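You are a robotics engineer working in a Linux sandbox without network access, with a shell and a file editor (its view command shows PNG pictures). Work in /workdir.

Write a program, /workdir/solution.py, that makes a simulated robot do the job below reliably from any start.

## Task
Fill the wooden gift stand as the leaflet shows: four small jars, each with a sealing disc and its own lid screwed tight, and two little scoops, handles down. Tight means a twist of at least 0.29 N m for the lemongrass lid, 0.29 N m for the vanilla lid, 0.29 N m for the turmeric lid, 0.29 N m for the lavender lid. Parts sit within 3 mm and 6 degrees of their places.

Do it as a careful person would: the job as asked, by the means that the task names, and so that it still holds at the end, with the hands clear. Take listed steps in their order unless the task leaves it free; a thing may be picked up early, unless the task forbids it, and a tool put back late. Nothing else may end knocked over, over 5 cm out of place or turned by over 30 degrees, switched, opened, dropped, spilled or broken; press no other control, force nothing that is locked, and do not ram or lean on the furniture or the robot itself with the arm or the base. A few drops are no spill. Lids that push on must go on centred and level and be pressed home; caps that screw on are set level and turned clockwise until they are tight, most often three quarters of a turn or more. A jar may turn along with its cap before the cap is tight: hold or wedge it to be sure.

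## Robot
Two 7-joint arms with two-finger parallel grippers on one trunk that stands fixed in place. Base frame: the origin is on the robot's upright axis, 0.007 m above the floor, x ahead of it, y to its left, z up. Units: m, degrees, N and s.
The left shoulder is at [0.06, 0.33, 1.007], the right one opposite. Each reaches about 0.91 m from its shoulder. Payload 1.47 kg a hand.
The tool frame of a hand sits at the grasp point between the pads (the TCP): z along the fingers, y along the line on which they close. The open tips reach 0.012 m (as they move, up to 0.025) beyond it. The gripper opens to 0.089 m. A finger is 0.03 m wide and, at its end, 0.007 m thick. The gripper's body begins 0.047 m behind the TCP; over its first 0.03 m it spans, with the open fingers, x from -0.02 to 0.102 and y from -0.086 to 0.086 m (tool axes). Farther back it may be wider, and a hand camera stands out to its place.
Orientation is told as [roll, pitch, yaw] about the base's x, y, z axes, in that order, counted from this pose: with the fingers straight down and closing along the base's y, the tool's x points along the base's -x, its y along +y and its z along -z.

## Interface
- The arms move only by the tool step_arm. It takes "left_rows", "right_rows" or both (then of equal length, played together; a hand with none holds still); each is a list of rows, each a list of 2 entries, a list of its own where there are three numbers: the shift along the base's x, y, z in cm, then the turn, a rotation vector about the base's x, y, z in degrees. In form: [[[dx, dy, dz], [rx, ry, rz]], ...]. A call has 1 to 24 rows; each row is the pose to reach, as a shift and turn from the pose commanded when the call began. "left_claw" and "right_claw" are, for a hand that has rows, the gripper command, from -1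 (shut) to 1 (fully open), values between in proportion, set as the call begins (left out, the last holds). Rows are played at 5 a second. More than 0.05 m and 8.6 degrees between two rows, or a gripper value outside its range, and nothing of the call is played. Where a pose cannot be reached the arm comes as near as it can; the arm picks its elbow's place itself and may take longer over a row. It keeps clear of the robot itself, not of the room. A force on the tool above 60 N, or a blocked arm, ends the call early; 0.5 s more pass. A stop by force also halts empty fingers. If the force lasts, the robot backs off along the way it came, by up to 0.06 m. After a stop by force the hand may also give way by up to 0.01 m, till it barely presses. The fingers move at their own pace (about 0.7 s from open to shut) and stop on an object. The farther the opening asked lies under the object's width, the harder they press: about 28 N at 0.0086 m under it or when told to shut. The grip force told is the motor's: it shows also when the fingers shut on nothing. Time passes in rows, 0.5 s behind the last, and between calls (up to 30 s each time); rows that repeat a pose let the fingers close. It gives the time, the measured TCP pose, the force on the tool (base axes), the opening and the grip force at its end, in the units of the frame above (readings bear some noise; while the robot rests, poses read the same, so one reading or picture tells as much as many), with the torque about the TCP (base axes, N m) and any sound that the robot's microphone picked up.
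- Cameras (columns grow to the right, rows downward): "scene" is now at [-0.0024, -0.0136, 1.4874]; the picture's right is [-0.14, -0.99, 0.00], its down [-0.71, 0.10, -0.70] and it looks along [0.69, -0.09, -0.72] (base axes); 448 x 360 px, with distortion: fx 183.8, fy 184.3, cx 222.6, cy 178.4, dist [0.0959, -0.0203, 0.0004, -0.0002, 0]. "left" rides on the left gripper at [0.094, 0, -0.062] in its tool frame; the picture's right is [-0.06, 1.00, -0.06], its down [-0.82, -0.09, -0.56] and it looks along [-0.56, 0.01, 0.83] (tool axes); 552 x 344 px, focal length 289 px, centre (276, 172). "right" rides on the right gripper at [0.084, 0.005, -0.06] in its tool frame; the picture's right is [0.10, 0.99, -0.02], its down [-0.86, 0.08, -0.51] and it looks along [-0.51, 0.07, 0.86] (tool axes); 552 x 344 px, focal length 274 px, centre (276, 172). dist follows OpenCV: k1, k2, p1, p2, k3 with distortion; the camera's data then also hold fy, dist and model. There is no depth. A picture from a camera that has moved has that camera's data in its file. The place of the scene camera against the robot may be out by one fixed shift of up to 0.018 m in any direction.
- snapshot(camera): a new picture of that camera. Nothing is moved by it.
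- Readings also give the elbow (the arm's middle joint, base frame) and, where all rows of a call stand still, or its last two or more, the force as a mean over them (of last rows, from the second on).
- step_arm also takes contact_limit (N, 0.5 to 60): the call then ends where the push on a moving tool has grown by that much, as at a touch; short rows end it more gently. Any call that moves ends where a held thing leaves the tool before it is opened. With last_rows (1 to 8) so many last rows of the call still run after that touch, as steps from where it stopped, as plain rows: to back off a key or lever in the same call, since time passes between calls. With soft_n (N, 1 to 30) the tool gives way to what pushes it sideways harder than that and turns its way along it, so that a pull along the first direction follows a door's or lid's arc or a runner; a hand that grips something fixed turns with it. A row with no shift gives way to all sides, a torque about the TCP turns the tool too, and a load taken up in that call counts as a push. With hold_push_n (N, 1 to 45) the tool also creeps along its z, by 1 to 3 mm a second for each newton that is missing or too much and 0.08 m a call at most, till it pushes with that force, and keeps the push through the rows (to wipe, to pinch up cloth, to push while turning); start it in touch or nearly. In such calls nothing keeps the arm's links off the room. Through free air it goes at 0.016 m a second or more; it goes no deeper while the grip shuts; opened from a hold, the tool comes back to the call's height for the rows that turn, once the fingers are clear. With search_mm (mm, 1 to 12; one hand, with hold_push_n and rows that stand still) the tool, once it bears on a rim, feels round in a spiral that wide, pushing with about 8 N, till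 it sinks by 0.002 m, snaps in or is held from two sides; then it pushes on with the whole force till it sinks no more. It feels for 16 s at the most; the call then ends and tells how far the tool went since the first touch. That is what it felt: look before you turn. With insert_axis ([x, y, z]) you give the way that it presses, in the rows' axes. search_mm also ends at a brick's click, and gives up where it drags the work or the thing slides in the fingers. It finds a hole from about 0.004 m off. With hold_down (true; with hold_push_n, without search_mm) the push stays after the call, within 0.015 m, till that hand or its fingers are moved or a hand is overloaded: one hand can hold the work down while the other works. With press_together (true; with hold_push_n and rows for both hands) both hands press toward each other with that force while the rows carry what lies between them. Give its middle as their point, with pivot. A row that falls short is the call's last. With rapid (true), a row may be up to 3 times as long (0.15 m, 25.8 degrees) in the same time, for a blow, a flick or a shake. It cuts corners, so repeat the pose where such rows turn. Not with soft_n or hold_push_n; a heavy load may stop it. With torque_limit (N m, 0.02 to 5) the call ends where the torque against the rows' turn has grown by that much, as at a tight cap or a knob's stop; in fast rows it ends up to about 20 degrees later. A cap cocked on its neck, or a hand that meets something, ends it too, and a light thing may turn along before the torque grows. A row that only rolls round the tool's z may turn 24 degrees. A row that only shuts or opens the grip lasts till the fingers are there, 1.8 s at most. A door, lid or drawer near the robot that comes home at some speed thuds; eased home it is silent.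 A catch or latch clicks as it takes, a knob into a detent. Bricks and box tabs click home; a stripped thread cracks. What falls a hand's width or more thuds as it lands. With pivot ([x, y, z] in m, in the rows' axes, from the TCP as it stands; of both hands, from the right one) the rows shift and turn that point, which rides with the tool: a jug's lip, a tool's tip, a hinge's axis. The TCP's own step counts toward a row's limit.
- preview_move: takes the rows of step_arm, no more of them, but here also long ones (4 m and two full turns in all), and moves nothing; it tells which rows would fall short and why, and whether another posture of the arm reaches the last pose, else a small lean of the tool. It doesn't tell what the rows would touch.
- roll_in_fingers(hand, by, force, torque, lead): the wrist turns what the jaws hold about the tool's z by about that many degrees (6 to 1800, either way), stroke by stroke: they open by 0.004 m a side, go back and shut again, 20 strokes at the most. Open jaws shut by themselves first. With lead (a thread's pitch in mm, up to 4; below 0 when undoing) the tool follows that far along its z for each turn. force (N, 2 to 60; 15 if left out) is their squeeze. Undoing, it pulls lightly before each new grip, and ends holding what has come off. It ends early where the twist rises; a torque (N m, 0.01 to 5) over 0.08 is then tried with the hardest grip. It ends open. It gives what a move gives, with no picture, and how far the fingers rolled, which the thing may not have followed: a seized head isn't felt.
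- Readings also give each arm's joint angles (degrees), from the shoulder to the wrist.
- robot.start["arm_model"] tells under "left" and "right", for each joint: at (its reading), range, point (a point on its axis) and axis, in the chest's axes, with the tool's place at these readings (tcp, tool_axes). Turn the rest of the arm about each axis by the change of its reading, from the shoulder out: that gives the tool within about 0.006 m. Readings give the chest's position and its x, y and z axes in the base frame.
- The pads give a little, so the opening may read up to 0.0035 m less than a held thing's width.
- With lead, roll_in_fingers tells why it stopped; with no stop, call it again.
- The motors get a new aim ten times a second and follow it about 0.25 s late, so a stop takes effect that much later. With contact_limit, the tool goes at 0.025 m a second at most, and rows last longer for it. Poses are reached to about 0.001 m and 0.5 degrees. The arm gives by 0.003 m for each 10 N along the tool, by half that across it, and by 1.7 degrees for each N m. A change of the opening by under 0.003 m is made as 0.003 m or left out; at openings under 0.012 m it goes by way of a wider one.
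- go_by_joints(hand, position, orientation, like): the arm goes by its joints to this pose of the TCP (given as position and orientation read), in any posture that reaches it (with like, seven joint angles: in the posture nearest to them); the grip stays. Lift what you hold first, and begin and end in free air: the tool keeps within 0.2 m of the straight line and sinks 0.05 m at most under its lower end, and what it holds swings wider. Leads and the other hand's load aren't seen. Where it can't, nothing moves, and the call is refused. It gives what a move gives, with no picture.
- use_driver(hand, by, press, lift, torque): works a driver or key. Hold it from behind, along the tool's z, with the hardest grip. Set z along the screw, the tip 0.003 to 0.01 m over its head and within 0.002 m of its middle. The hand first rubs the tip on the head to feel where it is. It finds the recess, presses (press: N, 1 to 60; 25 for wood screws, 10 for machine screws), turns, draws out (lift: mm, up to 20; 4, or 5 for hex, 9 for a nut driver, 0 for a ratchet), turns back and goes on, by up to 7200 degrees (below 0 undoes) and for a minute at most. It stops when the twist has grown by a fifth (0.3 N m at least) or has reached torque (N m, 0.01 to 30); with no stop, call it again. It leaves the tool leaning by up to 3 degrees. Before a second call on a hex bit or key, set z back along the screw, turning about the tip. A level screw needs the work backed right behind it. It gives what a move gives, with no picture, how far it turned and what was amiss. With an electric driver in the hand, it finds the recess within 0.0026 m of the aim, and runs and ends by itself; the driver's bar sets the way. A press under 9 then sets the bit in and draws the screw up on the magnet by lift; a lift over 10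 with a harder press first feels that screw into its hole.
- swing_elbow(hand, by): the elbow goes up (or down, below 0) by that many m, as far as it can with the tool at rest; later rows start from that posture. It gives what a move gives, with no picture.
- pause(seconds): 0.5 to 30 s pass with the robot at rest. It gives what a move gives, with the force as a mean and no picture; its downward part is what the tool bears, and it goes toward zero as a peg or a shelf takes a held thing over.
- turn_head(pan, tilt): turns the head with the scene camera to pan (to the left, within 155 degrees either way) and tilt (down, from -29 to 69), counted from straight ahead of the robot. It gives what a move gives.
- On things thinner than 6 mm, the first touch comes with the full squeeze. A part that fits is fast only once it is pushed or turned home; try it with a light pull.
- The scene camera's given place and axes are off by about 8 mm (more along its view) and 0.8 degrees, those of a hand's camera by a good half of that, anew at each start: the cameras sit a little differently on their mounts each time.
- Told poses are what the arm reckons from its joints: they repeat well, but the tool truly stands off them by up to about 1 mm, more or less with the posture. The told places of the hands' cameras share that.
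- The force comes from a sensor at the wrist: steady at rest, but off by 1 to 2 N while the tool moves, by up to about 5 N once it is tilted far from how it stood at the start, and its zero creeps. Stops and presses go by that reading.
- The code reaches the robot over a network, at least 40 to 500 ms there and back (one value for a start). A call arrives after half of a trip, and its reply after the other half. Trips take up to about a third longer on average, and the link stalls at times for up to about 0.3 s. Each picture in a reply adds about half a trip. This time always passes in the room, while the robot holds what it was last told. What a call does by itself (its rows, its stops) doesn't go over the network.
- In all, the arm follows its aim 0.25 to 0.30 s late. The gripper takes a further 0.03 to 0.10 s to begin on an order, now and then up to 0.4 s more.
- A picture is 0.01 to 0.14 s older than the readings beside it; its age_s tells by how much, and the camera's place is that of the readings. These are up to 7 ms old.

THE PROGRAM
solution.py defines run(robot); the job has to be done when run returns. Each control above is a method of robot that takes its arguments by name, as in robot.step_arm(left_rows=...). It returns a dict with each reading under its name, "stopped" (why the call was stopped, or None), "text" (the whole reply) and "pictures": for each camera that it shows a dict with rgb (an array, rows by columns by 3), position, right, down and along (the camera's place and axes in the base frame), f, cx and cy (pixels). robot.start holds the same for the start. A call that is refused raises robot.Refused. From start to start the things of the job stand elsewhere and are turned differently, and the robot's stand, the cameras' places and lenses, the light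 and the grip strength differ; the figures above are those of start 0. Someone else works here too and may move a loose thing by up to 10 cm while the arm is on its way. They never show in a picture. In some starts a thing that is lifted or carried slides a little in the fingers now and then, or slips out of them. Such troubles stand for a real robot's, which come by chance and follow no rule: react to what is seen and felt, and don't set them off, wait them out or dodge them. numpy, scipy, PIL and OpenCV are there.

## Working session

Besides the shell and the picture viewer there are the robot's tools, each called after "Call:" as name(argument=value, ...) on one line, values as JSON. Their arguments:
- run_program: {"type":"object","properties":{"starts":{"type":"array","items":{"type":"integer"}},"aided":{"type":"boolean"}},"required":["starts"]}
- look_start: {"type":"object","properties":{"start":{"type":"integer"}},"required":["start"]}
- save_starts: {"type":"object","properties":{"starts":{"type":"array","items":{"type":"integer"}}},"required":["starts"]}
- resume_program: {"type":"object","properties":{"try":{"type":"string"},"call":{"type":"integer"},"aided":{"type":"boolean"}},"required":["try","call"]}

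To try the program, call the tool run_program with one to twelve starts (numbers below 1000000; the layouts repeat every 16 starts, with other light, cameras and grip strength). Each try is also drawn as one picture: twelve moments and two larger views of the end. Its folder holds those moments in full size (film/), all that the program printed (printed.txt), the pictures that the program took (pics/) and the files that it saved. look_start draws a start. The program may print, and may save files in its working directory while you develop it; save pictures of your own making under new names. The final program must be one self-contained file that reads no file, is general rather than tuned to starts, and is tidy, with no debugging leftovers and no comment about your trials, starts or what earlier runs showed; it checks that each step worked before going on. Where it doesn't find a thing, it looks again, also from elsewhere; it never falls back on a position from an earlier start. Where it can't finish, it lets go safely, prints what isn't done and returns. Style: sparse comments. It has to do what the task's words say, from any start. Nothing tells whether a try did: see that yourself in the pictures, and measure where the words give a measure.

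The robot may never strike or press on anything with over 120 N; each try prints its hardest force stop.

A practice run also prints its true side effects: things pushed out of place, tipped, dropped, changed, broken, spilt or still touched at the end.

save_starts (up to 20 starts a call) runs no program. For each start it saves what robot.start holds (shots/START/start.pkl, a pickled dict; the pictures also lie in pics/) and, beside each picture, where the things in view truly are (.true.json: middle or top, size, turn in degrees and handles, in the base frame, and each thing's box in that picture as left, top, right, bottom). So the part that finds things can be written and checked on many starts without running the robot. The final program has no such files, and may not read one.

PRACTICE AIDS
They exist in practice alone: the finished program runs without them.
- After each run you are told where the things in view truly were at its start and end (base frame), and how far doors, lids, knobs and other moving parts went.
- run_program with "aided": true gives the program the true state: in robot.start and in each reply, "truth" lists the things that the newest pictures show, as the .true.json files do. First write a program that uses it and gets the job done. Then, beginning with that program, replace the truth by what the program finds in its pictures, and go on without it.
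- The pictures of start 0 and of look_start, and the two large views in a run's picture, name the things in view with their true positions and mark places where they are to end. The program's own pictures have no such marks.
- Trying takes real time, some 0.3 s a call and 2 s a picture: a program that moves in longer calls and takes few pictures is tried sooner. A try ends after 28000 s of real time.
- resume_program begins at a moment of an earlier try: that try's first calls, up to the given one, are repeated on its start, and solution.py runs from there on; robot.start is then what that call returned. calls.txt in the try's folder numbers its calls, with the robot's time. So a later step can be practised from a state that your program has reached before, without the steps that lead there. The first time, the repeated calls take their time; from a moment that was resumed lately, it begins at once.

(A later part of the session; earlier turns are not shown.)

View /workdir/tmp/a.png

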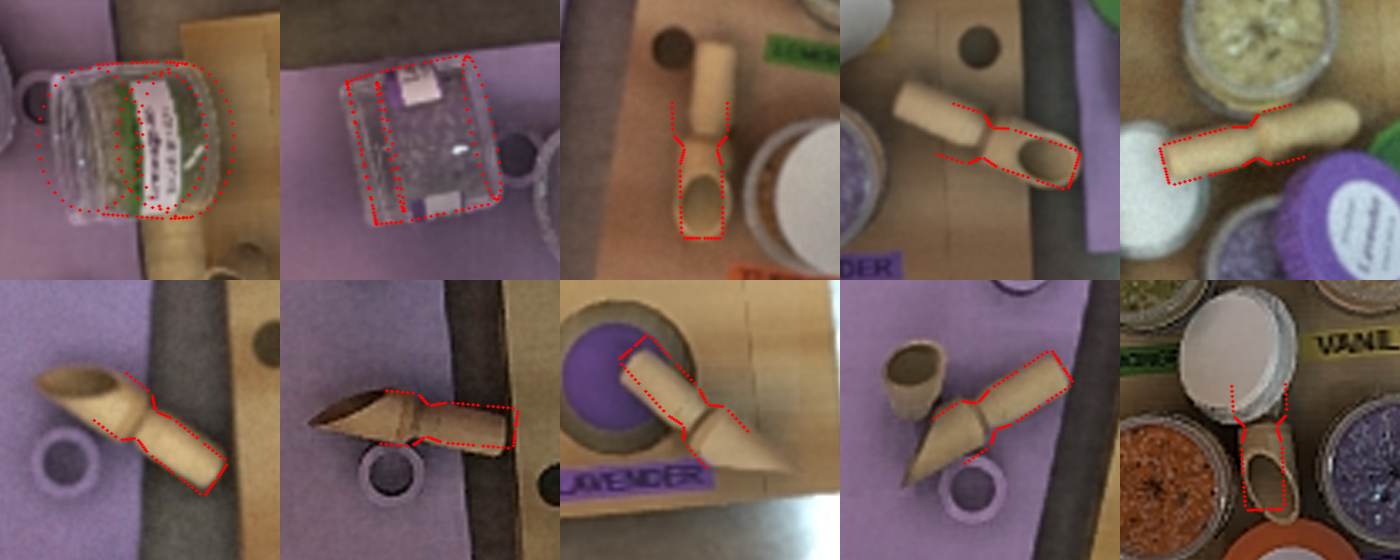

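```bash
cd /workdir && ls && wc -l src/*.py && cat build.sh && cat src/a_core.py
```

```text
__pycache__
build.sh
dev
pics
runs
shots
solution.py
src
src_v1
src_v2
src_v3
src_v4
start0
tmp
  386 src/a_core.py
  167 src/b_vision.py
  408 src/c_things.py
  238 src/d_room.py
  517 src/e_job.py
 1716 total
#!/bin/bash
# build.sh final | build.sh dev [extra.py]
cd /workdir
if [ "$1" = final ]; then cat src/*.py | grep -v '#DBG' > solution.py; else cat src/*.py dev/hooks.py $2 > solution.py; fi
(cat src/*.py; printf '\nEXTRA={}\ndef note(*a): pass\ndef true_err(*a): return ""\ntrue_yaws=checkpoint=true_err\n') > dev/lib.py
python3 -m py_compile solution.py
"""Fills the gift stand in the leaflet's order: jars, sealing discs, lids, scoops."""
from contextlib import contextmanager
from copy import copy
from dataclasses import dataclass, field, replace
from functools import cached_property, lru_cache
from itertools import permutations, product

import cv2
import numpy as np
from scipy.ndimage import gaussian_filter1d, maximum_filter
from scipy.optimize import least_squares, linear_sum_assignment
from scipy.spatial.distance import cdist
from scipy.spatial.transform import Rotation

UP = np.array([0.0, 0.0, 1.0])
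SIDES = ("left", "right")
FLAVOURS = ("lemongrass", "vanilla", "turmeric", "lavender")


@dataclass(frozen=True, eq=False)
class Kind:
    """A sort of round part. Lengths are in metres, heights counted from its foot."""
    name: str
    radius: float
    height: float
    circles: tuple  # height and radius of the edges that show from above
    coloured: tuple  # height, inner and outer radius of the ring that gives its tint
    clear_enough: float  # the share of its edges that a picture has to show
    seat: float  # where its foot ends, above the stand's top
    grasp: tuple  # height of the pads' lowest corner, and of their middle above that
    opening: float
    squeeze: float = 0.0
    landing: float = 0.0  # how far above its seat it is let go or begins to turn
    entry: float = 0.012  # how much higher it stops when it misses the way in
    profile: tuple = ()  # heights and radii along its side, if it can come to lie on that

    def __str__(self):
        return self.name


JAR = Kind("jar", 0.027, 0.046, ((0.0444, 0.0257), (0.034, 0.0234)), (0.034, 0.006, 0.017), 0.44,
           seat=-0.012, grasp=(0.018, 0.012), opening=0.067,
           profile=((0.002, 0.027), (0.018, 0.027), (0.034, 0.027), (0.046, 0.0257)))
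DISC = Kind("disc", 0.025, 0.0092, ((0.009, 0.0252),), (0.009, 0.019, 0.023), 0.78,
            seat=0.0258, grasp=(0.0025, 0.0034), opening=0.060, squeeze=0.049, landing=0.0045, entry=0.007)
LID = Kind("lid", 0.0285, 0.013, ((0.0135, 0.0177), (0.0126, 0.0284)), (0.013, 0.020, 0.026), 0.65,
           seat=0.025, grasp=(0.002, 0.007), opening=0.067, landing=0.0043, entry=0.0045)
CLOSED_JAR = Kind("closed jar", 0.0285, 0.050, ((0.0505, 0.0177), (0.0496, 0.0284)), (0.050, 0.020, 0.026), 0.65,
                  seat=-0.012, grasp=(0.038, 0.007), opening=0.067)
SCOOP = Kind("scoop", 0.0095, 0.070, ((0.057, 0.00773),), (0.054, 0.002, 0.007), 0.66,
             seat=-0.014, grasp=(0.03, 0.014), opening=0.033,
             profile=((0, 0), (0, 0.0073), (0.013, 0.0073), (0.026, 0.0073), (0.0325, 0.0055), (0.037, 0.0095),
                      (0.05, 0.0095)))

FILLING_HEIGHT, PATTERN_STEP = 0.0338, 0.0003
SCOOP_SLANT = 1.39
STAND_HALF, STAND_HEIGHT = np.array([0.12, 0.09]), 0.018
POCKETS, POCKET_RADIUS = list(product((-0.0425, 0.0425), repeat=2)), 0.0276
DOT_RADIUS, DOT_DEPTH = 0.020, 0.0115
HOLES, HOLE_RADIUS = [(-0.105, 0.0), (0.105, 0.0)], 0.008
LEAFLET_WIDTH, LEAFLET_DEPTH, LEAFLET_HEIGHT = 0.42, 0.186, 0.265
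BOARD_HEIGHT = 0.008
WORKTOP_GUESS, WORKTOP_RISES = 0.9, np.arange(-0.03, 0.031, 0.006)

# Tints under neutral light, with the stand's wood as the measure of brightness.
WOOD = np.array([0.18, 0.38, 0.0])
PAINTS = dict(zip(FLAVOURS, np.array([[-0.42, 0.52, -0.5], [0.12, 0.83, 0.1], [0.6, 1.2, -0.2], [0.28, -0.4, -0.5]])))
SCRUBS = dict(zip(FLAVOURS, np.array([[0.13, 0.59, -0.7], [0.24, 0.43, -0.3], [0.49, 0.88, -0.4], [0.24, -0.03, -0.6]])))
TINT_WEIGHTS = np.array([1.0, 0.5, 0.2])

TRIES = 3
THREAD_TURN, TWIST_STROKE = 410, 20
TIGHT_TWIST = 0.42  # N m: the 0.29 that is asked, and room for the sensors' noise
MOST_TWIST = 0.9
SUPPLIES = {"left": (JAR, SCOOP), "right": (DISC, LID)}
SURVEY_SPOTS = ((0, 0.27), (-0.09, 0.2), (0.09, 0.2), (0.09, 0.36), (-0.09, 0.36), (0, 0.46), (0, 0.08), (0, -0.05))
SETUP_VIEWS = ((0.3, 0, 30, 0), (0.25, 0, 50, 0), (0.24, 25, 30, 25), (0.26, 0, 10, 95),
               (0.23, 0, 5, 0), (0.24, -25, 30, -25), (0.26, 0, 10, -95))

SPARE_HEIGHT = 0.012  # kept free under whatever is carried
FULL_OPENING, CLASP_OPENING, CLASP_APPROACH = 0.089, 0.07, 0.055
ARM_GIVE = 0.0007  # m for each newton of downward push
UPPER_ARM, FOREARM, WRIST_OFFSET, HAND_LENGTH = 0.2977, 0.351, 0.076, 0.2468


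class Trouble(Exception):
    """A step did not work."""


def unit(v):
    return v / max(np.linalg.norm(v), 1e-9)


def flat(v):
    return np.array([v[0], v[1], 0.0])


def gap(a, b):
    return float(np.hypot(a[0] - b[0], a[1] - b[1]))


def heading(yaw):
    return np.array([np.cos(np.radians(yaw)), np.sin(np.radians(yaw)), 0.0])


def bearing(v):
    return float(np.degrees(np.arctan2(v[1], v[0])))


def angle(a, b):
    return float(np.degrees(np.arccos(np.clip(unit(a) @ unit(b), -1, 1))))


def turn(rotvec):
    return Rotation.from_rotvec(rotvec, degrees=True).as_matrix()


def rotvec(R):
    return Rotation.from_matrix(R).as_rotvec(degrees=True)


def align(a, b):
    return turn(unit(np.cross(a, b)) * angle(a, b))


def attitude(yaw, tilt, spin=0.0):
    """Tool axes with the fingers leaning by tilt toward yaw, the camera on that side."""
    return Rotation.from_euler("ZYZ", [yaw, -tilt, spin], degrees=True).as_matrix() * [1, -1, -1]


def between(a, b, share):
    return a[0] + (b[0] - a[0]) * share, turn(rotvec(b[1] @ a[1].T) * share) @ a[1]


def raised(pose, by):
    return pose[0] + by * UP, pose[1]


def levelled(pose, other):
    return raised(pose, other[0][2] - pose[0][2])


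def path(start, goals, step):
    poses = []
    for goal in goals:
        count = max(np.linalg.norm(goal[0] - start[0]) / step, np.linalg.norm(rotvec(goal[1] @ start[1].T)) / 7, 1)
        poses += [between(start, goal, share) for share in np.linspace(0, 1, int(np.ceil(count)) + 1)[1:]]
        poses.append(goal)
        start = goal
    return poses


def arc(pose, centre, by, step, sink=0.0):
    """The poses of a hand that turns about the upright through centre."""
    shares = np.linspace(0, 1, int(np.ceil(abs(by) / step)) + 1)[1:]
    turns = [turn(by * share * UP) for share in shares]
    return [(centre + T @ (pose[0] - centre) - sink * share * UP, T @ pose[1]) for share, T in zip(shares, turns)]


def tip_reach(opening):
    """How far the fingertips stand beyond the TCP; they swing on 55 mm links."""
    return np.sqrt(0.055 ** 2 - (opening / 2 - 0.009) ** 2) - 0.030


def finger_boxes(opening):
    y, z = opening / 2, tip_reach(opening)
    boxes = [((-0.015, 0.015), (y, y + 0.007), (z - 0.038, z)),
             ((-0.009, 0.009), (y + 0.004, y + 0.0125), (z - 0.042, z - 0.008)),
             ((-0.014, 0.014), (y + 0.002, y + 0.018), (z - 0.058, z - 0.042))]
    return boxes + [(bx, (-by[1], -by[0]), bz) for bx, by, bz in boxes]


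@lru_cache(maxsize=None)
def hand_points(opening_mm):
    """Points on the hand in its tool frame, each with the room it needs."""
    opening = opening_mm / 1000

    def box(spans, step, room):
        axes = [np.linspace(a, b, int(np.ceil((b - a) / step)) + 1) for a, b in spans]
        return [(*q, room) for q in product(*axes) if any(c in span for c, span in zip(q, spans))]

    points = [q for spans in finger_boxes(opening) for q in box(spans, 0.008, 0.0)]
    y, z = opening / 2, tip_reach(opening)
    for sign, share in product((-1, 1), np.linspace(0, 1, 7)):
        points.append((0, sign * (y + 0.011 + 0.031 * share), z - 0.047 - 0.028 * share, 0.010))
    points += box(((-0.022, 0.022), (-0.052, 0.052), (-0.09, -0.047)), 0.015, 0.004)
    points += box(((-0.035, 0.035), (-0.048, 0.048), (-0.15, -0.09)), 0.025, 0.006)
    points += box(((-0.055, -0.03), (-0.015, 0.015), (-0.12, -0.08)), 0.015, 0.004)
    points += box(((0.075, 0.112), (-0.018, 0.018), (-0.095, -0.058)), 0.013, 0.004)
    points += [(*q, 0.008) for q in np.linspace((0.03, 0, -0.125), (0.085, 0, -0.085), 7)]
    points += [(0, 0, -back, 0.058) for back in np.arange(0.16, 0.29, 0.03)]
    return np.array(points)


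def grasp_pose(point, yaw, tilt, width, touch):
    """The pose that holds an upright cylinder with the pads' lowest corner level with point.

    The pads are centred on its axis at the height touch above that corner."""
    R, slope = attitude(yaw, tilt), np.tan(np.radians(max(tilt, 1)))
    back = touch * slope
    ahead = min(touch / slope, 0.03 * np.hypot(1, slope) - back)
    return point - (ahead - back) / 2 * heading(yaw) - R @ [-0.015, 0, tip_reach(width)], R


class Arm:
    def __init__(self, robot, readings, side):
        self.robot, self.readings, self.side = robot, readings, side
        model = robot.start["arm_model"][side]
        self.shoulder = np.array(readings["chest position"]) + model["point"][0]
        self.roll_sense = np.sign(np.dot(model["axis"][6], model["tool_axes"][2]))
        self.aim, self.aim_trust = self.pose, 1
        picture, (p, R) = robot.start["pictures"][side], self.pose
        self.eye, self.gaze = (picture["position"] - p) @ R, picture["along"] @ R
        self.camera_fix = np.zeros(6)
        self.cast = np.zeros(3)
        self.load, self.squint = None, 0.0
        self.outward = 1 if side == "left" else -1
        self.rest = (self.shoulder + [0.30, self.outward * 0.08, 0.21], attitude(0, 5))

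    def read(self, name):
        return np.array(self.readings[f"{self.side}_{name}"], float)

    @property
    def pose(self):
        R = Rotation.from_euler("xyz", self.read("orientation"), degrees=True).as_matrix()
        return self.read("position"), R * [-1, 1, -1]

    @property
    def opening(self):
        return float(self.read("grip_width"))

    @property
    def resting(self):
        return np.linalg.norm(self.pose[0] - self.rest[0]) < 0.01

    def twist(self, centre):
        """The torque on the tool about the upright through centre."""
        return (self.read("wrist_torque") + np.cross(self.pose[0] - centre, self.read("contact_force")))[2]

    def unwound(self):
        """The tool's axes with the last joint in the middle of its range."""
        return self.pose[1] @ turn(-self.read("joint angles")[6] * self.roll_sense * UP)

    def bearing_of(self, point):
        return bearing(point - self.shoulder)

    def posture(self, pose):
        """With the elbow up: wrist, elbow and a cost that grows toward the arm's limits."""
        p, R = pose
        z = R[:, 2]
        flange = p - HAND_LENGTH * z
        fore = unit(flat(flange - self.shoulder)) - 0.5 * UP
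        offset = np.zeros(3)
        for _ in range(6):
            offset = unit(offset + unit(fore - z * (fore @ z)))
            wrist = flange - WRIST_OFFSET * offset
            span = np.linalg.norm(wrist - self.shoulder)
            line = (wrist - self.shoulder) / span
            along = min((span ** 2 + UPPER_ARM ** 2 - FOREARM ** 2) / (2 * span), UPPER_ARM)
            rise = np.sqrt(max(UPPER_ARM ** 2 - along ** 2, 0))
            elbow = self.shoulder + along * line + rise * unit(UP - line * line[2])
            fore = unit(wrist - elbow)
            fore = unit(fore - 0.226 * unit(UP - fore * fore[2]))
        bend = angle(fore, z)
        twist = angle(z - fore * (fore @ z), fore * fore[2] - UP)
        roll = angle(offset, R[:, 0])
        if not 0.2 < span < 0.640 or bend < 12 or twist > 145 or roll > 160:
            return wrist, elbow, np.inf
        cost = (max(span - 0.615, 0) / 0.012) ** 2 + (max(32 - bend, 0) / 12) ** 2
        return wrist, elbow, cost + (max(twist - 100, 0) / 30) ** 2 + (max(roll - 130, 0) / 20) ** 2

    def strain(self, pose):
        return self.posture(pose)[2]

    def call(self, control, **arguments):
        try:
            reply = getattr(self.robot, control)(**arguments)
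        except self.robot.Refused as refusal:
            raise Trouble(f"{control} was refused: {refusal}") from None
        self.readings.update(reply)
        return reply

    def unwind(self):
        """Goes to rest by the joints, with the elbow up and the joints far from their ends."""
        p, R = self.rest
        orientation = Rotation.from_matrix(R * [-1, 1, -1]).as_euler("xyz", degrees=True)
        self.call("go_by_joints", hand=self.side, position=p.tolist(), orientation=orientation.tolist(),
                  like=[0, 0, 0, 90, 0, 90, 0])
        self.rebase()

    def rebase(self):
        self.aim, self.aim_trust = self.pose, 1

    def reached(self, goal):
        if np.linalg.norm(self.pose[0] - goal[0]) < 0.004:
            return True
        self.rebase()
        return False

    def step(self, poses, opening, options):
        p0, R0 = self.aim
        options[f"{self.side}_rows"] = [[(100 * (p - p0)).tolist(), rotvec(R @ R0.T).tolist()] for p, R in poses]
        if opening is not None:
            options[f"{self.side}_claw"] = float(np.clip(2 * opening / FULL_OPENING - 1, -1, 1))
        stopped = self.call("step_arm", **options)["stopped"]
        self.aim = poses[-1]
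        # The commanded pose is not told: after a stop it is averaged from the readings.
        if stopped:
            self.rebase()
        elif np.linalg.norm(self.read("contact_force")) < 3:
            self.aim_trust = min(self.aim_trust + 1, 6)
            self.aim = between(self.aim, self.pose, 1 / self.aim_trust)
        return stopped

    def play(self, poses, opening=None, **options):
        """Runs the tool through poses. Returns why it stopped early, or None."""
        alarms = 0
        while poses:
            batch, poses = poses[:24], poses[24:]
            stopped = self.step(batch, opening, options)
            if not stopped:
                continue
            alarms += 1
            if "left the tool" not in stopped or alarms > 3:
                return stopped
            self.feel_load()
            reached = np.argmin([np.linalg.norm(p - self.aim[0]) + 0.1 * np.linalg.norm(R - self.aim[1])
                                 for p, R in batch])
            ahead = batch[reached:] + poses
            poses = path(self.aim, ahead[:1], 0.01) + ahead[1:]
        return None

    def grips(self, kind):
        return abs(self.opening - 2 * kind.radius) < 0.004 and self.read("gripper_force") > 0.35

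    def feel_load(self):
        if self.load and self.opening < 2 * self.load.kind.radius - 0.009:
            lost, self.load = self.load, None
            raise Trouble(f"the {lost.kind} slipped out of the fingers")

    def move(self, *goals, step=0.04, **options):
        return self.play(path(self.aim, goals, step), **options)

    def grip(self, opening):
        return self.play([self.aim] * 2, opening)

    def settle(self):
        self.play([self.aim] * 4)

    def close_on(self, part):
        """Tells whether the fingers got hold of a part; a light squeeze does not take every time."""
        kind = part.kind
        for _ in range(5 if kind.squeeze else 1):
            if kind.squeeze:
                self.grip(kind.squeeze + 0.004)
            self.grip(kind.squeeze)
            if kind.squeeze:
                self.settle()
            if self.grips(kind):
                self.hold(part)
                return True
        self.grip(kind.opening)
        return False

    def swirl(self, pose, radius):
        self.play([pose] + [(pose[0] + radius * heading(yaw), pose[1]) for yaw in range(0, 440, 24)] + [pose] * 2)

    def look(self):
        return View(self, self.call("snapshot", camera=self.side)["pictures"][self.side])

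    def hold(self, part):
        """Notes a part as the load. The pads centre it, so what it seems to be off is the camera's squint."""
        p, R = self.pose
        axis, top = unit(part.axis @ R * [1, 0, 1]), (part.top - p) @ R
        self.squint, top[1] = top[1], 0.0
        self.load = replace(part, foot=top - part.kind.height * axis, axis=axis, yaw=part.yaw - bearing(R[:, 1]))

    def held(self, pose=None):
        p, R = pose or self.pose
        return replace(self.load, foot=p + R @ self.load.foot, axis=R @ self.load.axis,
                       yaw=self.load.yaw + bearing(R[:, 1]))

    def bringing(self, foot, R):
        """The pose next to R that stands the load upright on foot."""
        R = align(R @ self.load.axis, UP) @ R
        return foot - R @ self.load.foot, R
```

```bash
cd /workdir && cat src/b_vision.py
```

```text
class View:
    """A picture from a hand's camera."""

    def __init__(self, arm, picture):
        self.arm, self.tool = arm, arm.pose
        self.rgb = picture["rgb"].astype(np.float32)
        self.told_place = np.array(picture["position"], float)
        self.told_axes = np.stack([picture["right"], picture["down"], picture["along"]], 1)
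        self.focal, self.centre = picture["f"], np.array([picture["cx"], picture["cy"]])
        self.correct(arm.camera_fix)
        self.free = np.ones(self.rgb.shape[:2], np.uint8)
        for spans in finger_boxes(arm.opening):
            self.hide(self.tool[0] + np.array(list(product(*spans))) @ self.tool[1].T)

    def correct(self, fix):
        self.place = self.told_place + self.told_axes @ fix[:3]
        self.axes = self.told_axes @ turn(fix[3:])

    def hide(self, corners):
        outline = cv2.convexHull(np.round(self.project(corners)).astype(np.int32))
        self.free = self.free.copy()
        cv2.fillConvexPoly(self.free, outline, 0)
        cv2.polylines(self.free, [outline], True, 0, 7)

    def project(self, points):
        local = (points - self.place) @ self.axes
        pixels = self.centre + self.focal * local[..., :2] / np.maximum(local[..., 2:], 0.005)
        return np.clip(pixels, -5000, 5000)

    def pick(self, pixels, image):
        at = pixels.astype(np.float32)
        values = cv2.remap(image, at, None, cv2.INTER_LINEAR, borderMode=cv2.BORDER_REPLICATE)
        return values, cv2.remap(self.free, at, None, cv2.INTER_NEAREST) > 0

    def sample(self, points):
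        """Colours at a grid of points, and which of the points are in view."""
        return self.pick(self.project(points), self.rgb)

    def cross(self, edges):
        """Where short pieces of edge appear, and the way across each."""
        start, end = np.moveaxis(self.project(edges), -2, 0)
        across = (end - start)[..., ::-1] * [1, -1]
        return start, across / (np.linalg.norm(across, axis=-1, keepdims=True) + 1e-9)

    @cached_property
    def grain(self):
        return np.stack(edge_field(self.rgb), -1)

    def match(self, edges):
        """For many outlines at once, how well each piece runs along an edge of the picture."""
        at, across = self.cross(edges)
        grain, seen = self.pick(at, self.grain)
        x, y = across[..., 0], across[..., 1]
        return (grain[..., 0] * (y * y - x * x) + grain[..., 1] * 2 * x * y) * seen, seen

    def trace(self, edges, reach, lit):
        """The picture's edge next to each piece. With lit, only edges that are lighter on the left."""
        at, across = self.cross(edges)
        reach = max(reach * self.focal / np.linalg.norm(edges[:, 0].mean(0) - self.place), 1.2)
        offsets = np.arange(-reach - 2, reach + 2.01, 0.125)
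        colours, seen = self.pick(at[:, None] + across[:, None] * offsets[:, None], self.rgb)
        slope = gaussian_filter1d(8 * colours, 4, axis=1, order=1, mode="nearest")
        slope = gaussian_filter1d(slope, 0.7, axis=0)
        strength = np.linalg.norm(slope, axis=-1)
        crest = (strength >= np.roll(strength, 1, 1)) & (strength > np.roll(strength, -1, 1))
        merit = strength * crest * (abs(offsets) <= reach) * np.exp(-0.5 * (offsets / reach) ** 2)
        if lit:
            merit *= slope.sum(-1) > 0
        good = seen.all(1) & (merit.max(1) > 2)
        return good, (at + across * offsets[merit.argmax(1), None])[good], across[good]


def edge_field(rgb):
    """The doubled direction of the edge at each pixel, of length 1 where it is distinct."""
    log = cv2.GaussianBlur(np.log(rgb + 12), (0, 0), 0.8)
    a, b = np.gradient(log, axis=(0, 1))
    weight = 1 / ((a * a + b * b).sum(-1) + 0.04 ** 2)
    return (a * a - b * b).sum(-1) * weight, 2 * (a * b).sum(-1) * weight


def spokes(axis=UP, count=72):
    turns = np.linspace(0, 2 * np.pi, count, endpoint=False)
    return np.stack([np.cos(turns), np.sin(turns), 0 * turns], 1) @ align(UP, axis).T


def polar(centre, radii, axis=UP):
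    return centre + spokes(axis)[:, None] * np.asarray(radii)[None, :, None]


def colour_of(view, centre, inner, outer, axis=UP):
    colours, seen = view.sample(polar(centre, np.linspace(inner, outer, 6), axis))
    return np.median(colours[seen], 0) if seen.mean() > 0.3 else None


def tint(rgb):
    """Red against green, yellow against blue, and brightness."""
    red, green, blue = np.log(np.asarray(rgb) + 6.0)
    return np.array([red - green, (red + green) / 2 - blue, (red + green) / 2])


class Plan:
    """A view redrawn as from straight above on a level plane, a millimetre to the pixel."""

    def __init__(self, view, centre, half):
        steps = np.arange(-round(half * 1000), round(half * 1000) + 1) / 1000
        x, y = np.meshgrid(steps, steps, indexing="ij")
        self.points = centre + np.stack([x, y, 0 * x], -1)
        colours, seen = view.sample(self.points)
        self.seen = cv2.erode(seen.astype(np.float32), np.ones((3, 3)))
        self.edges = [self.seen * part for part in edge_field(colours)]

    def rings(self, radius, width=0.8):
        """For each pixel, how much of a circle of this radius about it runs along edges."""
        steps = np.arange(-int(radius * 1000) - 4, int(radius * 1000) + 5)
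        x, y = np.meshgrid(steps, steps, indexing="ij")
        band = np.exp(-0.5 * ((np.hypot(x, y) - radius * 1000) / width) ** 2)
        band /= band.sum()
        twice = 2 * np.arctan2(y, x)

        def spread(image, kernel):
            return cv2.filter2D(image, -1, kernel.astype(np.float32), borderType=cv2.BORDER_CONSTANT)

        score = spread(self.edges[0], band * np.cos(twice)) + spread(self.edges[1], band * np.sin(twice))
        return score / np.maximum(spread(self.seen, band), 0.7)

    def peaks(self, score, least, apart):
        score, found = score.copy(), []
        while len(found) < 14 and score.max() > least:
            i, j = np.unravel_index(score.argmax(), score.shape)
            found.append(self.points[i, j])
            cv2.circle(score, (int(j), int(i)), apart, 0, -1)
        return found


def circle(centre, radius, count=72):
    """Pieces of edge, each a point and a point just beyond it; the inside is on their left."""
    out = spokes(UP, count)
    return centre + np.stack([out * radius, out * radius + 0.001 * np.cross(UP, out)], 1)


def line(a, b, count):
    points = np.linspace(a, b, count + 2)[1:-1]
    return np.stack([points, points + 0.001 * unit(b - a)], 1)


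def fit(views, outline, slack, reach, lit=False):
    """Shifts a model until its edges lie on those in the views.

    outline(change) gives the edges; slack tells how far each entry of change may be out.
    Returns the change and the share of the edges that was found."""
    slack = np.array(slack, float)
    x = np.zeros(len(slack))

    def misses(x):
        edges = outline(x * slack)
        return np.concatenate([((view.project(edges[good, 0]) - found) * across).sum(1)
                               for view, (good, found, across) in zip(views, traces)])

    for within, spread in ((reach, 1.5), (max(reach * 0.6, 0.0012), 0.7), (0.0012, 0.4)):
        traces = [view.trace(outline(x * slack), within, lit) for view in views]
        if sum(good.sum() for good, _, _ in traces) < 16:
            return x * slack, 0.0
        x = least_squares(lambda x: np.r_[misses(x), 0.4 * x], x, loss="cauchy", f_scale=spread,
                          max_nfev=25).x
    return x * slack, float((abs(misses(x)) < 0.8).sum() / sum(len(good) for good, _, _ in traces))
```

```bash
cd /workdir && cat src/c_things.py
```

```text
@dataclass(eq=False)
class Part:
    kind: Kind
    foot: np.ndarray
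    axis: np.ndarray = field(default_factory=UP.copy)
    flavour: str = ""
    yaw: float = 0.0
    support: float = 0.0
    tint: np.ndarray = None
    pattern: np.ndarray = None
    lying: bool = False

    def at(self, height):
        return self.foot + height * self.axis

    @property
    def top(self):
        return self.at(self.kind.height)

    @property
    def middle(self):
        return self.at(self.kind.height / 2)

    @property
    def lean(self):
        return angle(self.axis, UP)

    @property
    def pivot(self):
        """The height of the point that its edges fix best."""
        return self.kind.height / 2 if self.lying else self.kind.circles[0][0]

    def along(self, axis):
        return replace(self, foot=self.at(self.pivot) - self.pivot * axis, axis=axis)

    def upright(self):
        return self.along(UP)

    def outline(self):
        return np.concatenate([end + self.kind.radius * spokes(self.axis) for end in (self.foot, self.top)])

    def distance(self, points):
        d = points - self.foot
        along = d @ self.axis
        out = np.sqrt(np.maximum((d * d).sum(-1) - along ** 2, 0)) - self.kind.radius
        over = abs(along - self.kind.height / 2) - self.kind.height / 2
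        return np.hypot(np.maximum(out, 0), np.maximum(over, 0)) + np.minimum(np.maximum(out, over), 0)

    def overlaps(self, other):
        return min(self.distance(other.middle), other.distance(self.middle)) < 0.001

    def edges(self, count=72):
        """The circles that show from above; a scoop shows the slanted mouth of its bowl."""
        edges = np.concatenate([circle(z * UP, r, count) for z, r in self.kind.circles])
        if self.kind is SCOOP:
            edges = (edges + SCOOP_SLANT * UP * (edges @ heading(self.yaw))[..., None])[:, ::-1]
        if not self.lying:
            return self.foot + edges @ align(UP, self.axis).T
        across = unit(np.cross(UP, self.axis))
        corners = [[self.at(z) + way * r * across for z, r in self.kind.profile[::way]] for way in (-1, 1)]
        sides = [line(a, b, count // 12) for side in corners for a, b in zip(side, side[1:])]
        if self.kind is JAR:
            sides.append(self.foot + np.r_[edges, circle(0.001 * UP, 0.026, count)][::2] @ align(UP, self.axis).T)
        return np.concatenate(sides)


def shown(part, view):
    return view.sample(part.edges())[1].mean()


def refine(part, views, reach=0.003, height=0.006, lean=0.0):
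    """The part fitted to its edges, with its height and lean free by about so much."""
    def changed(d):
        moved = replace(part, foot=part.foot + d[:3], yaw=part.yaw + d[5])
        return moved.along(turn(crosswise @ d[3:5]) @ part.axis)

    crosswise = align(UP, part.axis)[:, :2]
    views = [view for view in views if shown(part, view) > 0.5] or views
    change, support = fit(views, lambda d: changed(d).edges(), (0.02, 0.02, height, lean, lean, 40), reach,
                          lit=part.kind is SCOOP)
    return replace(changed(change), support=support)


def search(part, views, span, rises=(0.0,), yaws=(0.0,), step=0.001):
    """The part moved to where its edges show best, on a grid about its place."""
    steps = np.arange(-span, span + 1e-6, step)
    shifts = np.array(list(product(steps, steps, rises)))
    found = []
    for yaw in part.yaw + np.array(yaws):
        matches = [view.match(replace(part, yaw=yaw).edges(32) + shifts[:, None, None]) for view in views]
        score = sum(m.mean(1) for m, _ in matches) / np.maximum(sum(s.mean(1) for _, s in matches), 0.6 * len(views))
        found.append(replace(part, foot=part.foot + shifts[score.argmax()], yaw=yaw, support=score.max()))
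    return max(found, key=lambda part: part.support)


def search_leaning(part, views, span, rises, leans, step=0.001):
    """The part fitted to its edges when it may lean any way by about one of these angles."""
    axes = [turn(lean * heading(yaw)) @ UP for lean in leans
            for yaw in np.linspace(0, 360, round(1 + 35 * np.sin(np.radians(lean))), endpoint=False)]
    guesses = sorted((search(part.along(axis), views, span, rises, step=step) for axis in axes), key=lambda p: -p.support)
    fits = [refine(guess, views, step / 2 + 0.001, lean=4000 * step) for guess in guesses[:4]]
    return max(fits, key=lambda fit: clearness(fit, views))


def clearness(part, views):
    return (part.support + search(part, views, 0).support) / 2


def filling(view, jar, half=0.013):
    """The fine pattern of what is in a jar, redrawn as from straight above."""
    steps = PATTERN_STEP * np.arange(-round(half / PATTERN_STEP), round(half / PATTERN_STEP) + 1)
    grid = steps[:, None, None] * heading(jar.yaw) + steps[:, None] * heading(jar.yaw + 90)
    colours, seen = view.sample(jar.at(FILLING_HEIGHT) + grid @ align(UP, jar.axis).T)
    grey = np.log(colours.sum(-1) + 20)
    return np.tanh((cv2.GaussianBlur(grey, (0, 0), 1.3) - cv2.GaussianBlur(grey, (0, 0), 5)) / 0.1) * seen


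def find_pattern(view, jar, span):
    """The jar moved sideways to where its pattern shows in this view."""
    score = cv2.matchTemplate(filling(view, jar, 0.013 + span), jar.pattern, cv2.TM_CCOEFF_NORMED)
    x, y = PATTERN_STEP * (np.array(np.unravel_index(score.argmax(), score.shape)) - len(score) // 2)
    return replace(jar, foot=jar.foot + x * heading(jar.yaw) + y * heading(jar.yaw + 90), support=score.max())


def follow(load, view):
    """Where a held part is in the fingers, or None if it does not show there."""
    slides = np.arange(-0.024, 0.0161, 0.001)
    if load.kind is JAR:
        found = max((find_pattern(view, replace(load, foot=load.at(slide)), 0.008) for slide in slides),
                    key=lambda jar: jar.support)
        note("follow", found.support, np.round(1000 * (found.foot - load.foot), 1))  #DBG
        stayed = gap(found.foot, load.foot) < 0.0015 and abs(found.foot[2] - load.foot[2]) < 0.003
        return None if found.support < 0.38 else load if stayed else found
    if load.kind is DISC:
        slides = slides[abs(slides) < 0.006]
    near = refine(search(load, [view], 0.001), [view], 0.0012, height=0.001)
    found = refine(search(load, [view], 0.008, slides), [view], 0.0012, height=0.003, lean=4 * (load.kind is not DISC))
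    note("follow", near.support, np.round(1000 * (near.foot - load.foot), 1), found.support, np.round(1000 * (found.foot - load.foot), 1), round(angle(found.axis, load.axis), 1))  #DBG
    whole = shown(load, view)
    if max(near.support, found.support) < 0.4 * whole:
        return None
    return found if min(found.support, whole) > near.support + 0.14 * whole else near


def examine(seat, views):
    """The part that is in or at a seat, upright or caught on its rim; None if there is none."""
    kind = seat.kind
    rough = search(seat, views, 0.004, np.arange(-0.002, kind.entry + 0.003, 0.002),
                   range(0, 360, 15) if kind is SCOOP else [0])
    part = refine(rough, views, 0.002)
    if kind is not SCOOP:
        lean = np.degrees(kind.entry / 2 / kind.radius)
        caught = [replace(seat, foot=seat.at(kind.entry / 2), axis=turn(lean * heading(yaw)) @ UP)
                  for yaw in range(0, 360, 45)]
        askew = max((search(guess, views, 0.006, (-0.002, 0, 0.002)) for guess in caught), key=lambda p: p.support)
        fitted = refine(askew, views, 0.002, lean=3)
        note("examine", rough.support, part.support, askew.support, fitted.support, round(angle(fitted.axis, UP)))  #DBG
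        if askew.support + fitted.support > rough.support + part.support + 0.15:
            part = fitted
    if kind is DISC:
        speckle = np.mean([abs(filling(view, Part(JAR, part.top - FILLING_HEIGHT * UP))).mean() for view in views])
        note("speckle", speckle)  #DBG
        if speckle > 0.15:
            return None
    return part if part.support > 0.45 else None


def shade(part, views, height, inner, outer):
    """The tint of a ring on a part, freed of each camera's cast."""
    colours = [(colour_of(view, part.at(height), inner, outer, part.axis), view) for view in views]
    tints = [tint(colour) - view.arm.cast for colour, view in colours if colour is not None]
    return np.median(tints, 0) if tints else np.full(3, np.nan)


def tint_of(part, views):
    if part.lying:
        return shade(Part(part.kind, part.at(0.02)), views, 0, 0, 0.6 * part.kind.radius)
    return shade(part, views, *part.kind.coloured)


def is_filled(jar, views):
    """Tells whether the two best views show the same speckled filling in a jar."""
    first, second = sorted(views, key=lambda view: angle(view.place - jar.top, jar.axis) - 100 * shown(jar, view))[:2]
    pattern = filling(first, jar)
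    return np.median(abs(pattern)) > 0.12 and find_pattern(second, replace(jar, pattern=pattern), 0.0021).support > 0.5


def looks_right(part, views):
    red, yellow, bright = part.tint
    vivid = np.hypot(red, yellow - 0.05)
    if part.kind is JAR:
        return part.lying or (bright < 0.15 and is_filled(part, views))
    return {DISC: vivid < 0.5, LID: vivid > 0.25, SCOOP: red > 0.1 and yellow > 0.18}[part.kind]


def name_tints(tints, palette):
    """Pairs tints with the names of a palette, each name once: {index: name}."""
    names = list(palette)
    costs = [[np.sum((TINT_WEIGHTS * (t - palette[name])) ** 2) for name in names] for t in tints]
    return {i: names[j] for i, j in zip(*linear_sum_assignment(np.reshape(costs, (len(tints), len(names)))))}


def round_places(kind, views, centre, half, width, least):
    """Where about centre the views show rings of a kind's size."""
    total, seen = 0, 0
    for view, (height, radius) in product(views, kind.circles):
        plan = Plan(view, centre + (height + 0.006) * UP, half)
        total, seen = total + maximum_filter(plan.rings(radius, width), 5) * plan.seen, seen + plan.seen
    score = total / np.maximum(seen, 0.6 * len(views) * len(kind.circles))
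    return [flat(place) + centre[2] * UP for place in plan.peaks(score, least, round(1000 * kind.radius))]


def distinct(parts):
    parts = sorted(parts, key=lambda part: -part.support)
    return [p for i, p in enumerate(parts) if not any(p.overlaps(q) for q in parts[:i])]


def credible(parts, views):
    parts = [replace(part, support=clearness(part, views), tint=tint_of(part, views)) for part in parts]
    return distinct(part for part in parts if part.support > part.kind.clear_enough and looks_right(part, views))


def spot(kind, views, centre):
    """Upright parts of a kind about centre, up to a board's height above it."""
    width, yaws = (2.0, range(0, 360, 20)) if kind is SCOOP else (1.0, [0])
    guesses = [search(Part(kind, place), views, 0.006, np.linspace(0, BOARD_HEIGHT, 3), yaws)
               for place in round_places(kind, views, centre, 0.26, width, 0.3)]
    return credible([refine(guess, views, 0.002, lean=0 if kind.profile else 8) for guess in guesses], views)


def spot_fallen(kind, views, centre):
    """Parts of a kind near centre that lean, lie on their side or rest on something else."""
    found, rises = [], np.arange(-0.003, 0.016, 0.003)
    for level in (0, 0.018, 0.036, 0.054) if kind is not SCOOP else ():
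        found += [search_leaning(Part(kind, place), views, 0.009, rises, (0, 14, 28, 42), 0.003)
                  for place in round_places(kind, views, centre + level * UP, 0.14, 3.0, 0.2)]
    for x, y in product((-0.066, 0, 0.066), repeat=2) if kind.profile else ():
        guess = Part(kind, centre + [x, y, kind.radius - kind.height / 2], lying=True)
        found.append(search_leaning(guess, views, 0.033, (0.001, 0.009, 0.018), (68, 88), 0.003))
    return distinct(credible(found, views) + spot(kind, views, centre + (STAND_HEIGHT - BOARD_HEIGHT / 2) * UP))


@dataclass
class Stand:
    centre: np.ndarray
    yaw: float
    sites: dict = field(default_factory=dict)
    filled: set = field(default_factory=set)

    def at(self, x, y, z=0.0):
        return self.centre + x * heading(self.yaw) + y * heading(self.yaw + 90) + z * UP

    @property
    def table(self):
        return self.centre[2] - STAND_HEIGHT

    def seat(self, kind, site):
        """A part as it sits when it is home."""
        return Part(kind, self.at(*site, kind.seat))

    @contextmanager
    def emptied(self, site, wholly=True):
        """Leaves a site out of the picture while all that was in it is in a hand."""
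        taken = {entry for entry in self.filled if wholly and entry[1] == site}
        self.filled -= taken
        try:
            yield
        finally:
            self.filled |= taken

    def holds(self, part, site):
        """Tells whether a part is home."""
        miss = part.top - self.seat(part.kind, site).top
        return np.hypot(*miss[:2]) < 0.003 and miss[2] < part.kind.entry / 3

    def parts(self):
        return [self.seat(kind, site) for kind, site in self.filled]

    def distance(self, points):
        local = (points - self.at(0, 0, -STAND_HEIGHT)) @ turn(self.yaw * UP)
        out = abs(local) - [*STAND_HALF, STAND_HEIGHT]
        return np.linalg.norm(np.maximum(out, 0), axis=-1) + np.minimum(out.max(-1), 0)

    def marks(self):
        """The circles that show on it: place on the stand and radius."""
        marks = [((*site, 0), HOLE_RADIUS) for site in HOLES if (SCOOP, site) not in self.filled]
        for site in POCKETS:
            circles = [(-DOT_DEPTH, DOT_RADIUS), (0, POCKET_RADIUS)]
            for kind in (JAR, DISC, LID):
                if (kind, site) in self.filled:
                    circles = [(kind.seat + height, radius) for height, radius in kind.circles]
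            marks += [((*site, height), radius) for height, radius in circles]
        return marks

    def edges(self):
        """The edges of the wood itself, on the stand's own axes."""
        corners = [np.r_[STAND_HALF * signs, 0] for signs in ((1, 1), (-1, 1), (-1, -1), (1, -1))]
        sides = [line(corners[i - 1], corners[i], 30) for i in range(4)]
        return np.concatenate(sides + [circle(np.array(at), r, 40) for at, r in self.marks() if at[2] <= 0])


def spot_stand(view, stand, half, turns, rises=(0.0,), least=0.45):
    """The stand, slid, turned and raised to where its round marks are in this view."""
    @lru_cache(maxsize=None)
    def rings(height, radius):
        plan = Plan(view, stand.centre + height * UP, half)
        return maximum_filter(plan.rings(radius, 1.0), 5) * plan.seen + 0.3 * (1 - plan.seen)

    marks, best = stand.marks(), None
    for rise, by in product(rises, turns):
        turned = replace(stand, yaw=stand.yaw + by)
        score = sum(np.roll(rings(rise + at[2], radius), np.round(1000 * (stand.centre - turned.at(*at))[:2]).astype(int),
                            (0, 1)) for at, radius in marks) / len(marks)
        score = cv2.blur(score, (3, 3))
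        if score.max() > least:
            shift = np.array(np.unravel_index(score.argmax(), score.shape)) / 1000 - half
            best, least = replace(turned, centre=stand.centre + [*shift, rise]), score.max()
    if len(turns) > 9: note("spot_stand", least)  #DBG
    return best


def refine_stand(views, stand, reach):
    edges = stand.edges()
    change, support = fit(views, lambda d: stand.centre + flat(d) + edges @ turn((stand.yaw + d[2]) * UP).T,
                          (0.01, 0.01, 5), reach)
    moved = replace(stand, centre=stand.centre + flat(change), yaw=stand.yaw + change[2])
    whole = np.mean([view.sample(moved.centre + edges @ turn(moved.yaw * UP).T)[1] for view in views])
    return moved, support / max(whole, 0.2)


def mark_pixels(view, stand, marks, reach):
    """Where the centres of the stand's round marks appear in a view."""
    found = []
    for mark, radius in marks:
        centre, ring = stand.at(*mark), circle(np.zeros(3), radius)
        (x, y, growth), support = fit([view], lambda d: centre + flat(d) + ring * (1 + d[2]),
                                      (0.02, 0.02, 0.1), reach)
        if support > 0.6 and abs(growth) < 0.04 + 10 * reach:
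            found.append((view, mark, view.project(centre + [x, y, 0])))
    return found


def calibrate(views, stand):
    """Solves for the camera's true seat on its hand together with the pose of the empty stand."""
    scale = np.array([0.005] * 3 + [0.6] * 3 + [0.03] * 3 + [5.0])

    def apply(x):
        d = x * scale
        for view in views:
            view.correct(d[:6])
        return replace(stand, centre=stand.centre + d[6:9], yaw=stand.yaw + d[9])

    def misses(x):
        moved = apply(x)
        return np.concatenate([view.project(moved.at(*mark)) - pixel for view, mark, pixel in found])

    dots = [mark for mark in stand.marks() if mark[1] == DOT_RADIUS]
    seen = [(view, spot_stand(view, stand, 0.15, (-3, 0, 3), WORKTOP_RISES)) for view in views]
    found = [m for view, rough in seen if rough for m in mark_pixels(view, rough, dots, 0.004)]
    x = np.zeros(10)
    for reach in (None, 0.003, 0.002, 0.002, 0.002):
        if reach:
            found = [m for view in views for m in mark_pixels(view, apply(x), stand.marks(), reach)]
        if len({id(view) for view, _, _ in found}) < (5 if reach else 3):
            raise Trouble("the stand's marks were not seen well enough to set up the camera")
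        x = least_squares(lambda x: np.r_[misses(x), 0.3 * x], x, loss="soft_l1", f_scale=0.4).x
    note("calib", len(found), np.round(x * scale, 4), np.median(abs(misses(x))))  #DBG
    if len(found) < 5 * len(views) or np.median(abs(misses(x))) > 0.45:
        raise Trouble("the views of the stand do not agree")
    return (x * scale)[:6], apply(x)


@dataclass
class Leaflet:
    corner: np.ndarray
    yaw: float

    def distance(self, points):
        x, y, z = ((points - self.corner) @ turn(self.yaw * UP)).T
        face = (z * LEAFLET_DEPTH - x * LEAFLET_HEIGHT) / np.hypot(LEAFLET_DEPTH, LEAFLET_HEIGHT)
        profile = np.max([face, x - LEAFLET_DEPTH - 0.01, z - LEAFLET_HEIGHT], 0)
        side = np.maximum(-y, y - LEAFLET_WIDTH)
        outside = np.hypot(np.maximum(profile, 0), np.maximum(side, 0))
        return outside + np.minimum(np.maximum(profile, side), 0) - 0.004


def spot_leaflet(views, near):
    """A white sheet on an easel, found by its lower and its right border."""
    slope, wide = np.array([LEAFLET_DEPTH, 0, LEAFLET_HEIGHT]), np.array([0, LEAFLET_WIDTH, 0])
    border = np.r_[np.linspace(0.03, 0.6, 10)[:, None] * wide, np.linspace(0.04, 0.9, 14)[:, None] * slope]
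    inward = np.r_[[unit(slope)] * 10, [unit(wide)] * 14]
    whites = [np.log(cv2.GaussianBlur(view.rgb.min(-1), (0, 0), 1) + 10) for view in views]
    leaflet = Leaflet(near, 0.0)
    for step, count, yaws in ((0.005, 40, np.arange(-24, 25, 2)), (0.001, 12, np.arange(-3, 3.1, 0.5))):
        steps = step * np.arange(-count, count + 1)
        corners, best = leaflet.corner + np.array(list(product(steps, steps, [0]))), 0.0
        for yaw in leaflet.yaw + yaws:
            score = 0
            for view, white in zip(views, whites):
                (inside, seen), (outside, also) = [
                    view.pick(view.project(corners[:, None] + (border + way * inward) @ turn(yaw * UP).T), white)
                    for way in (step / 2 + 0.002, -step / 2 - 0.002)]
                score += (np.tanh((inside - outside) / 0.4) * (seen & also)).mean(1) / len(views)
            if score.max() > best:
                leaflet, best = Leaflet(corners[score.argmax()], yaw), score.max()
    return leaflet if best > 0.42 else None
```

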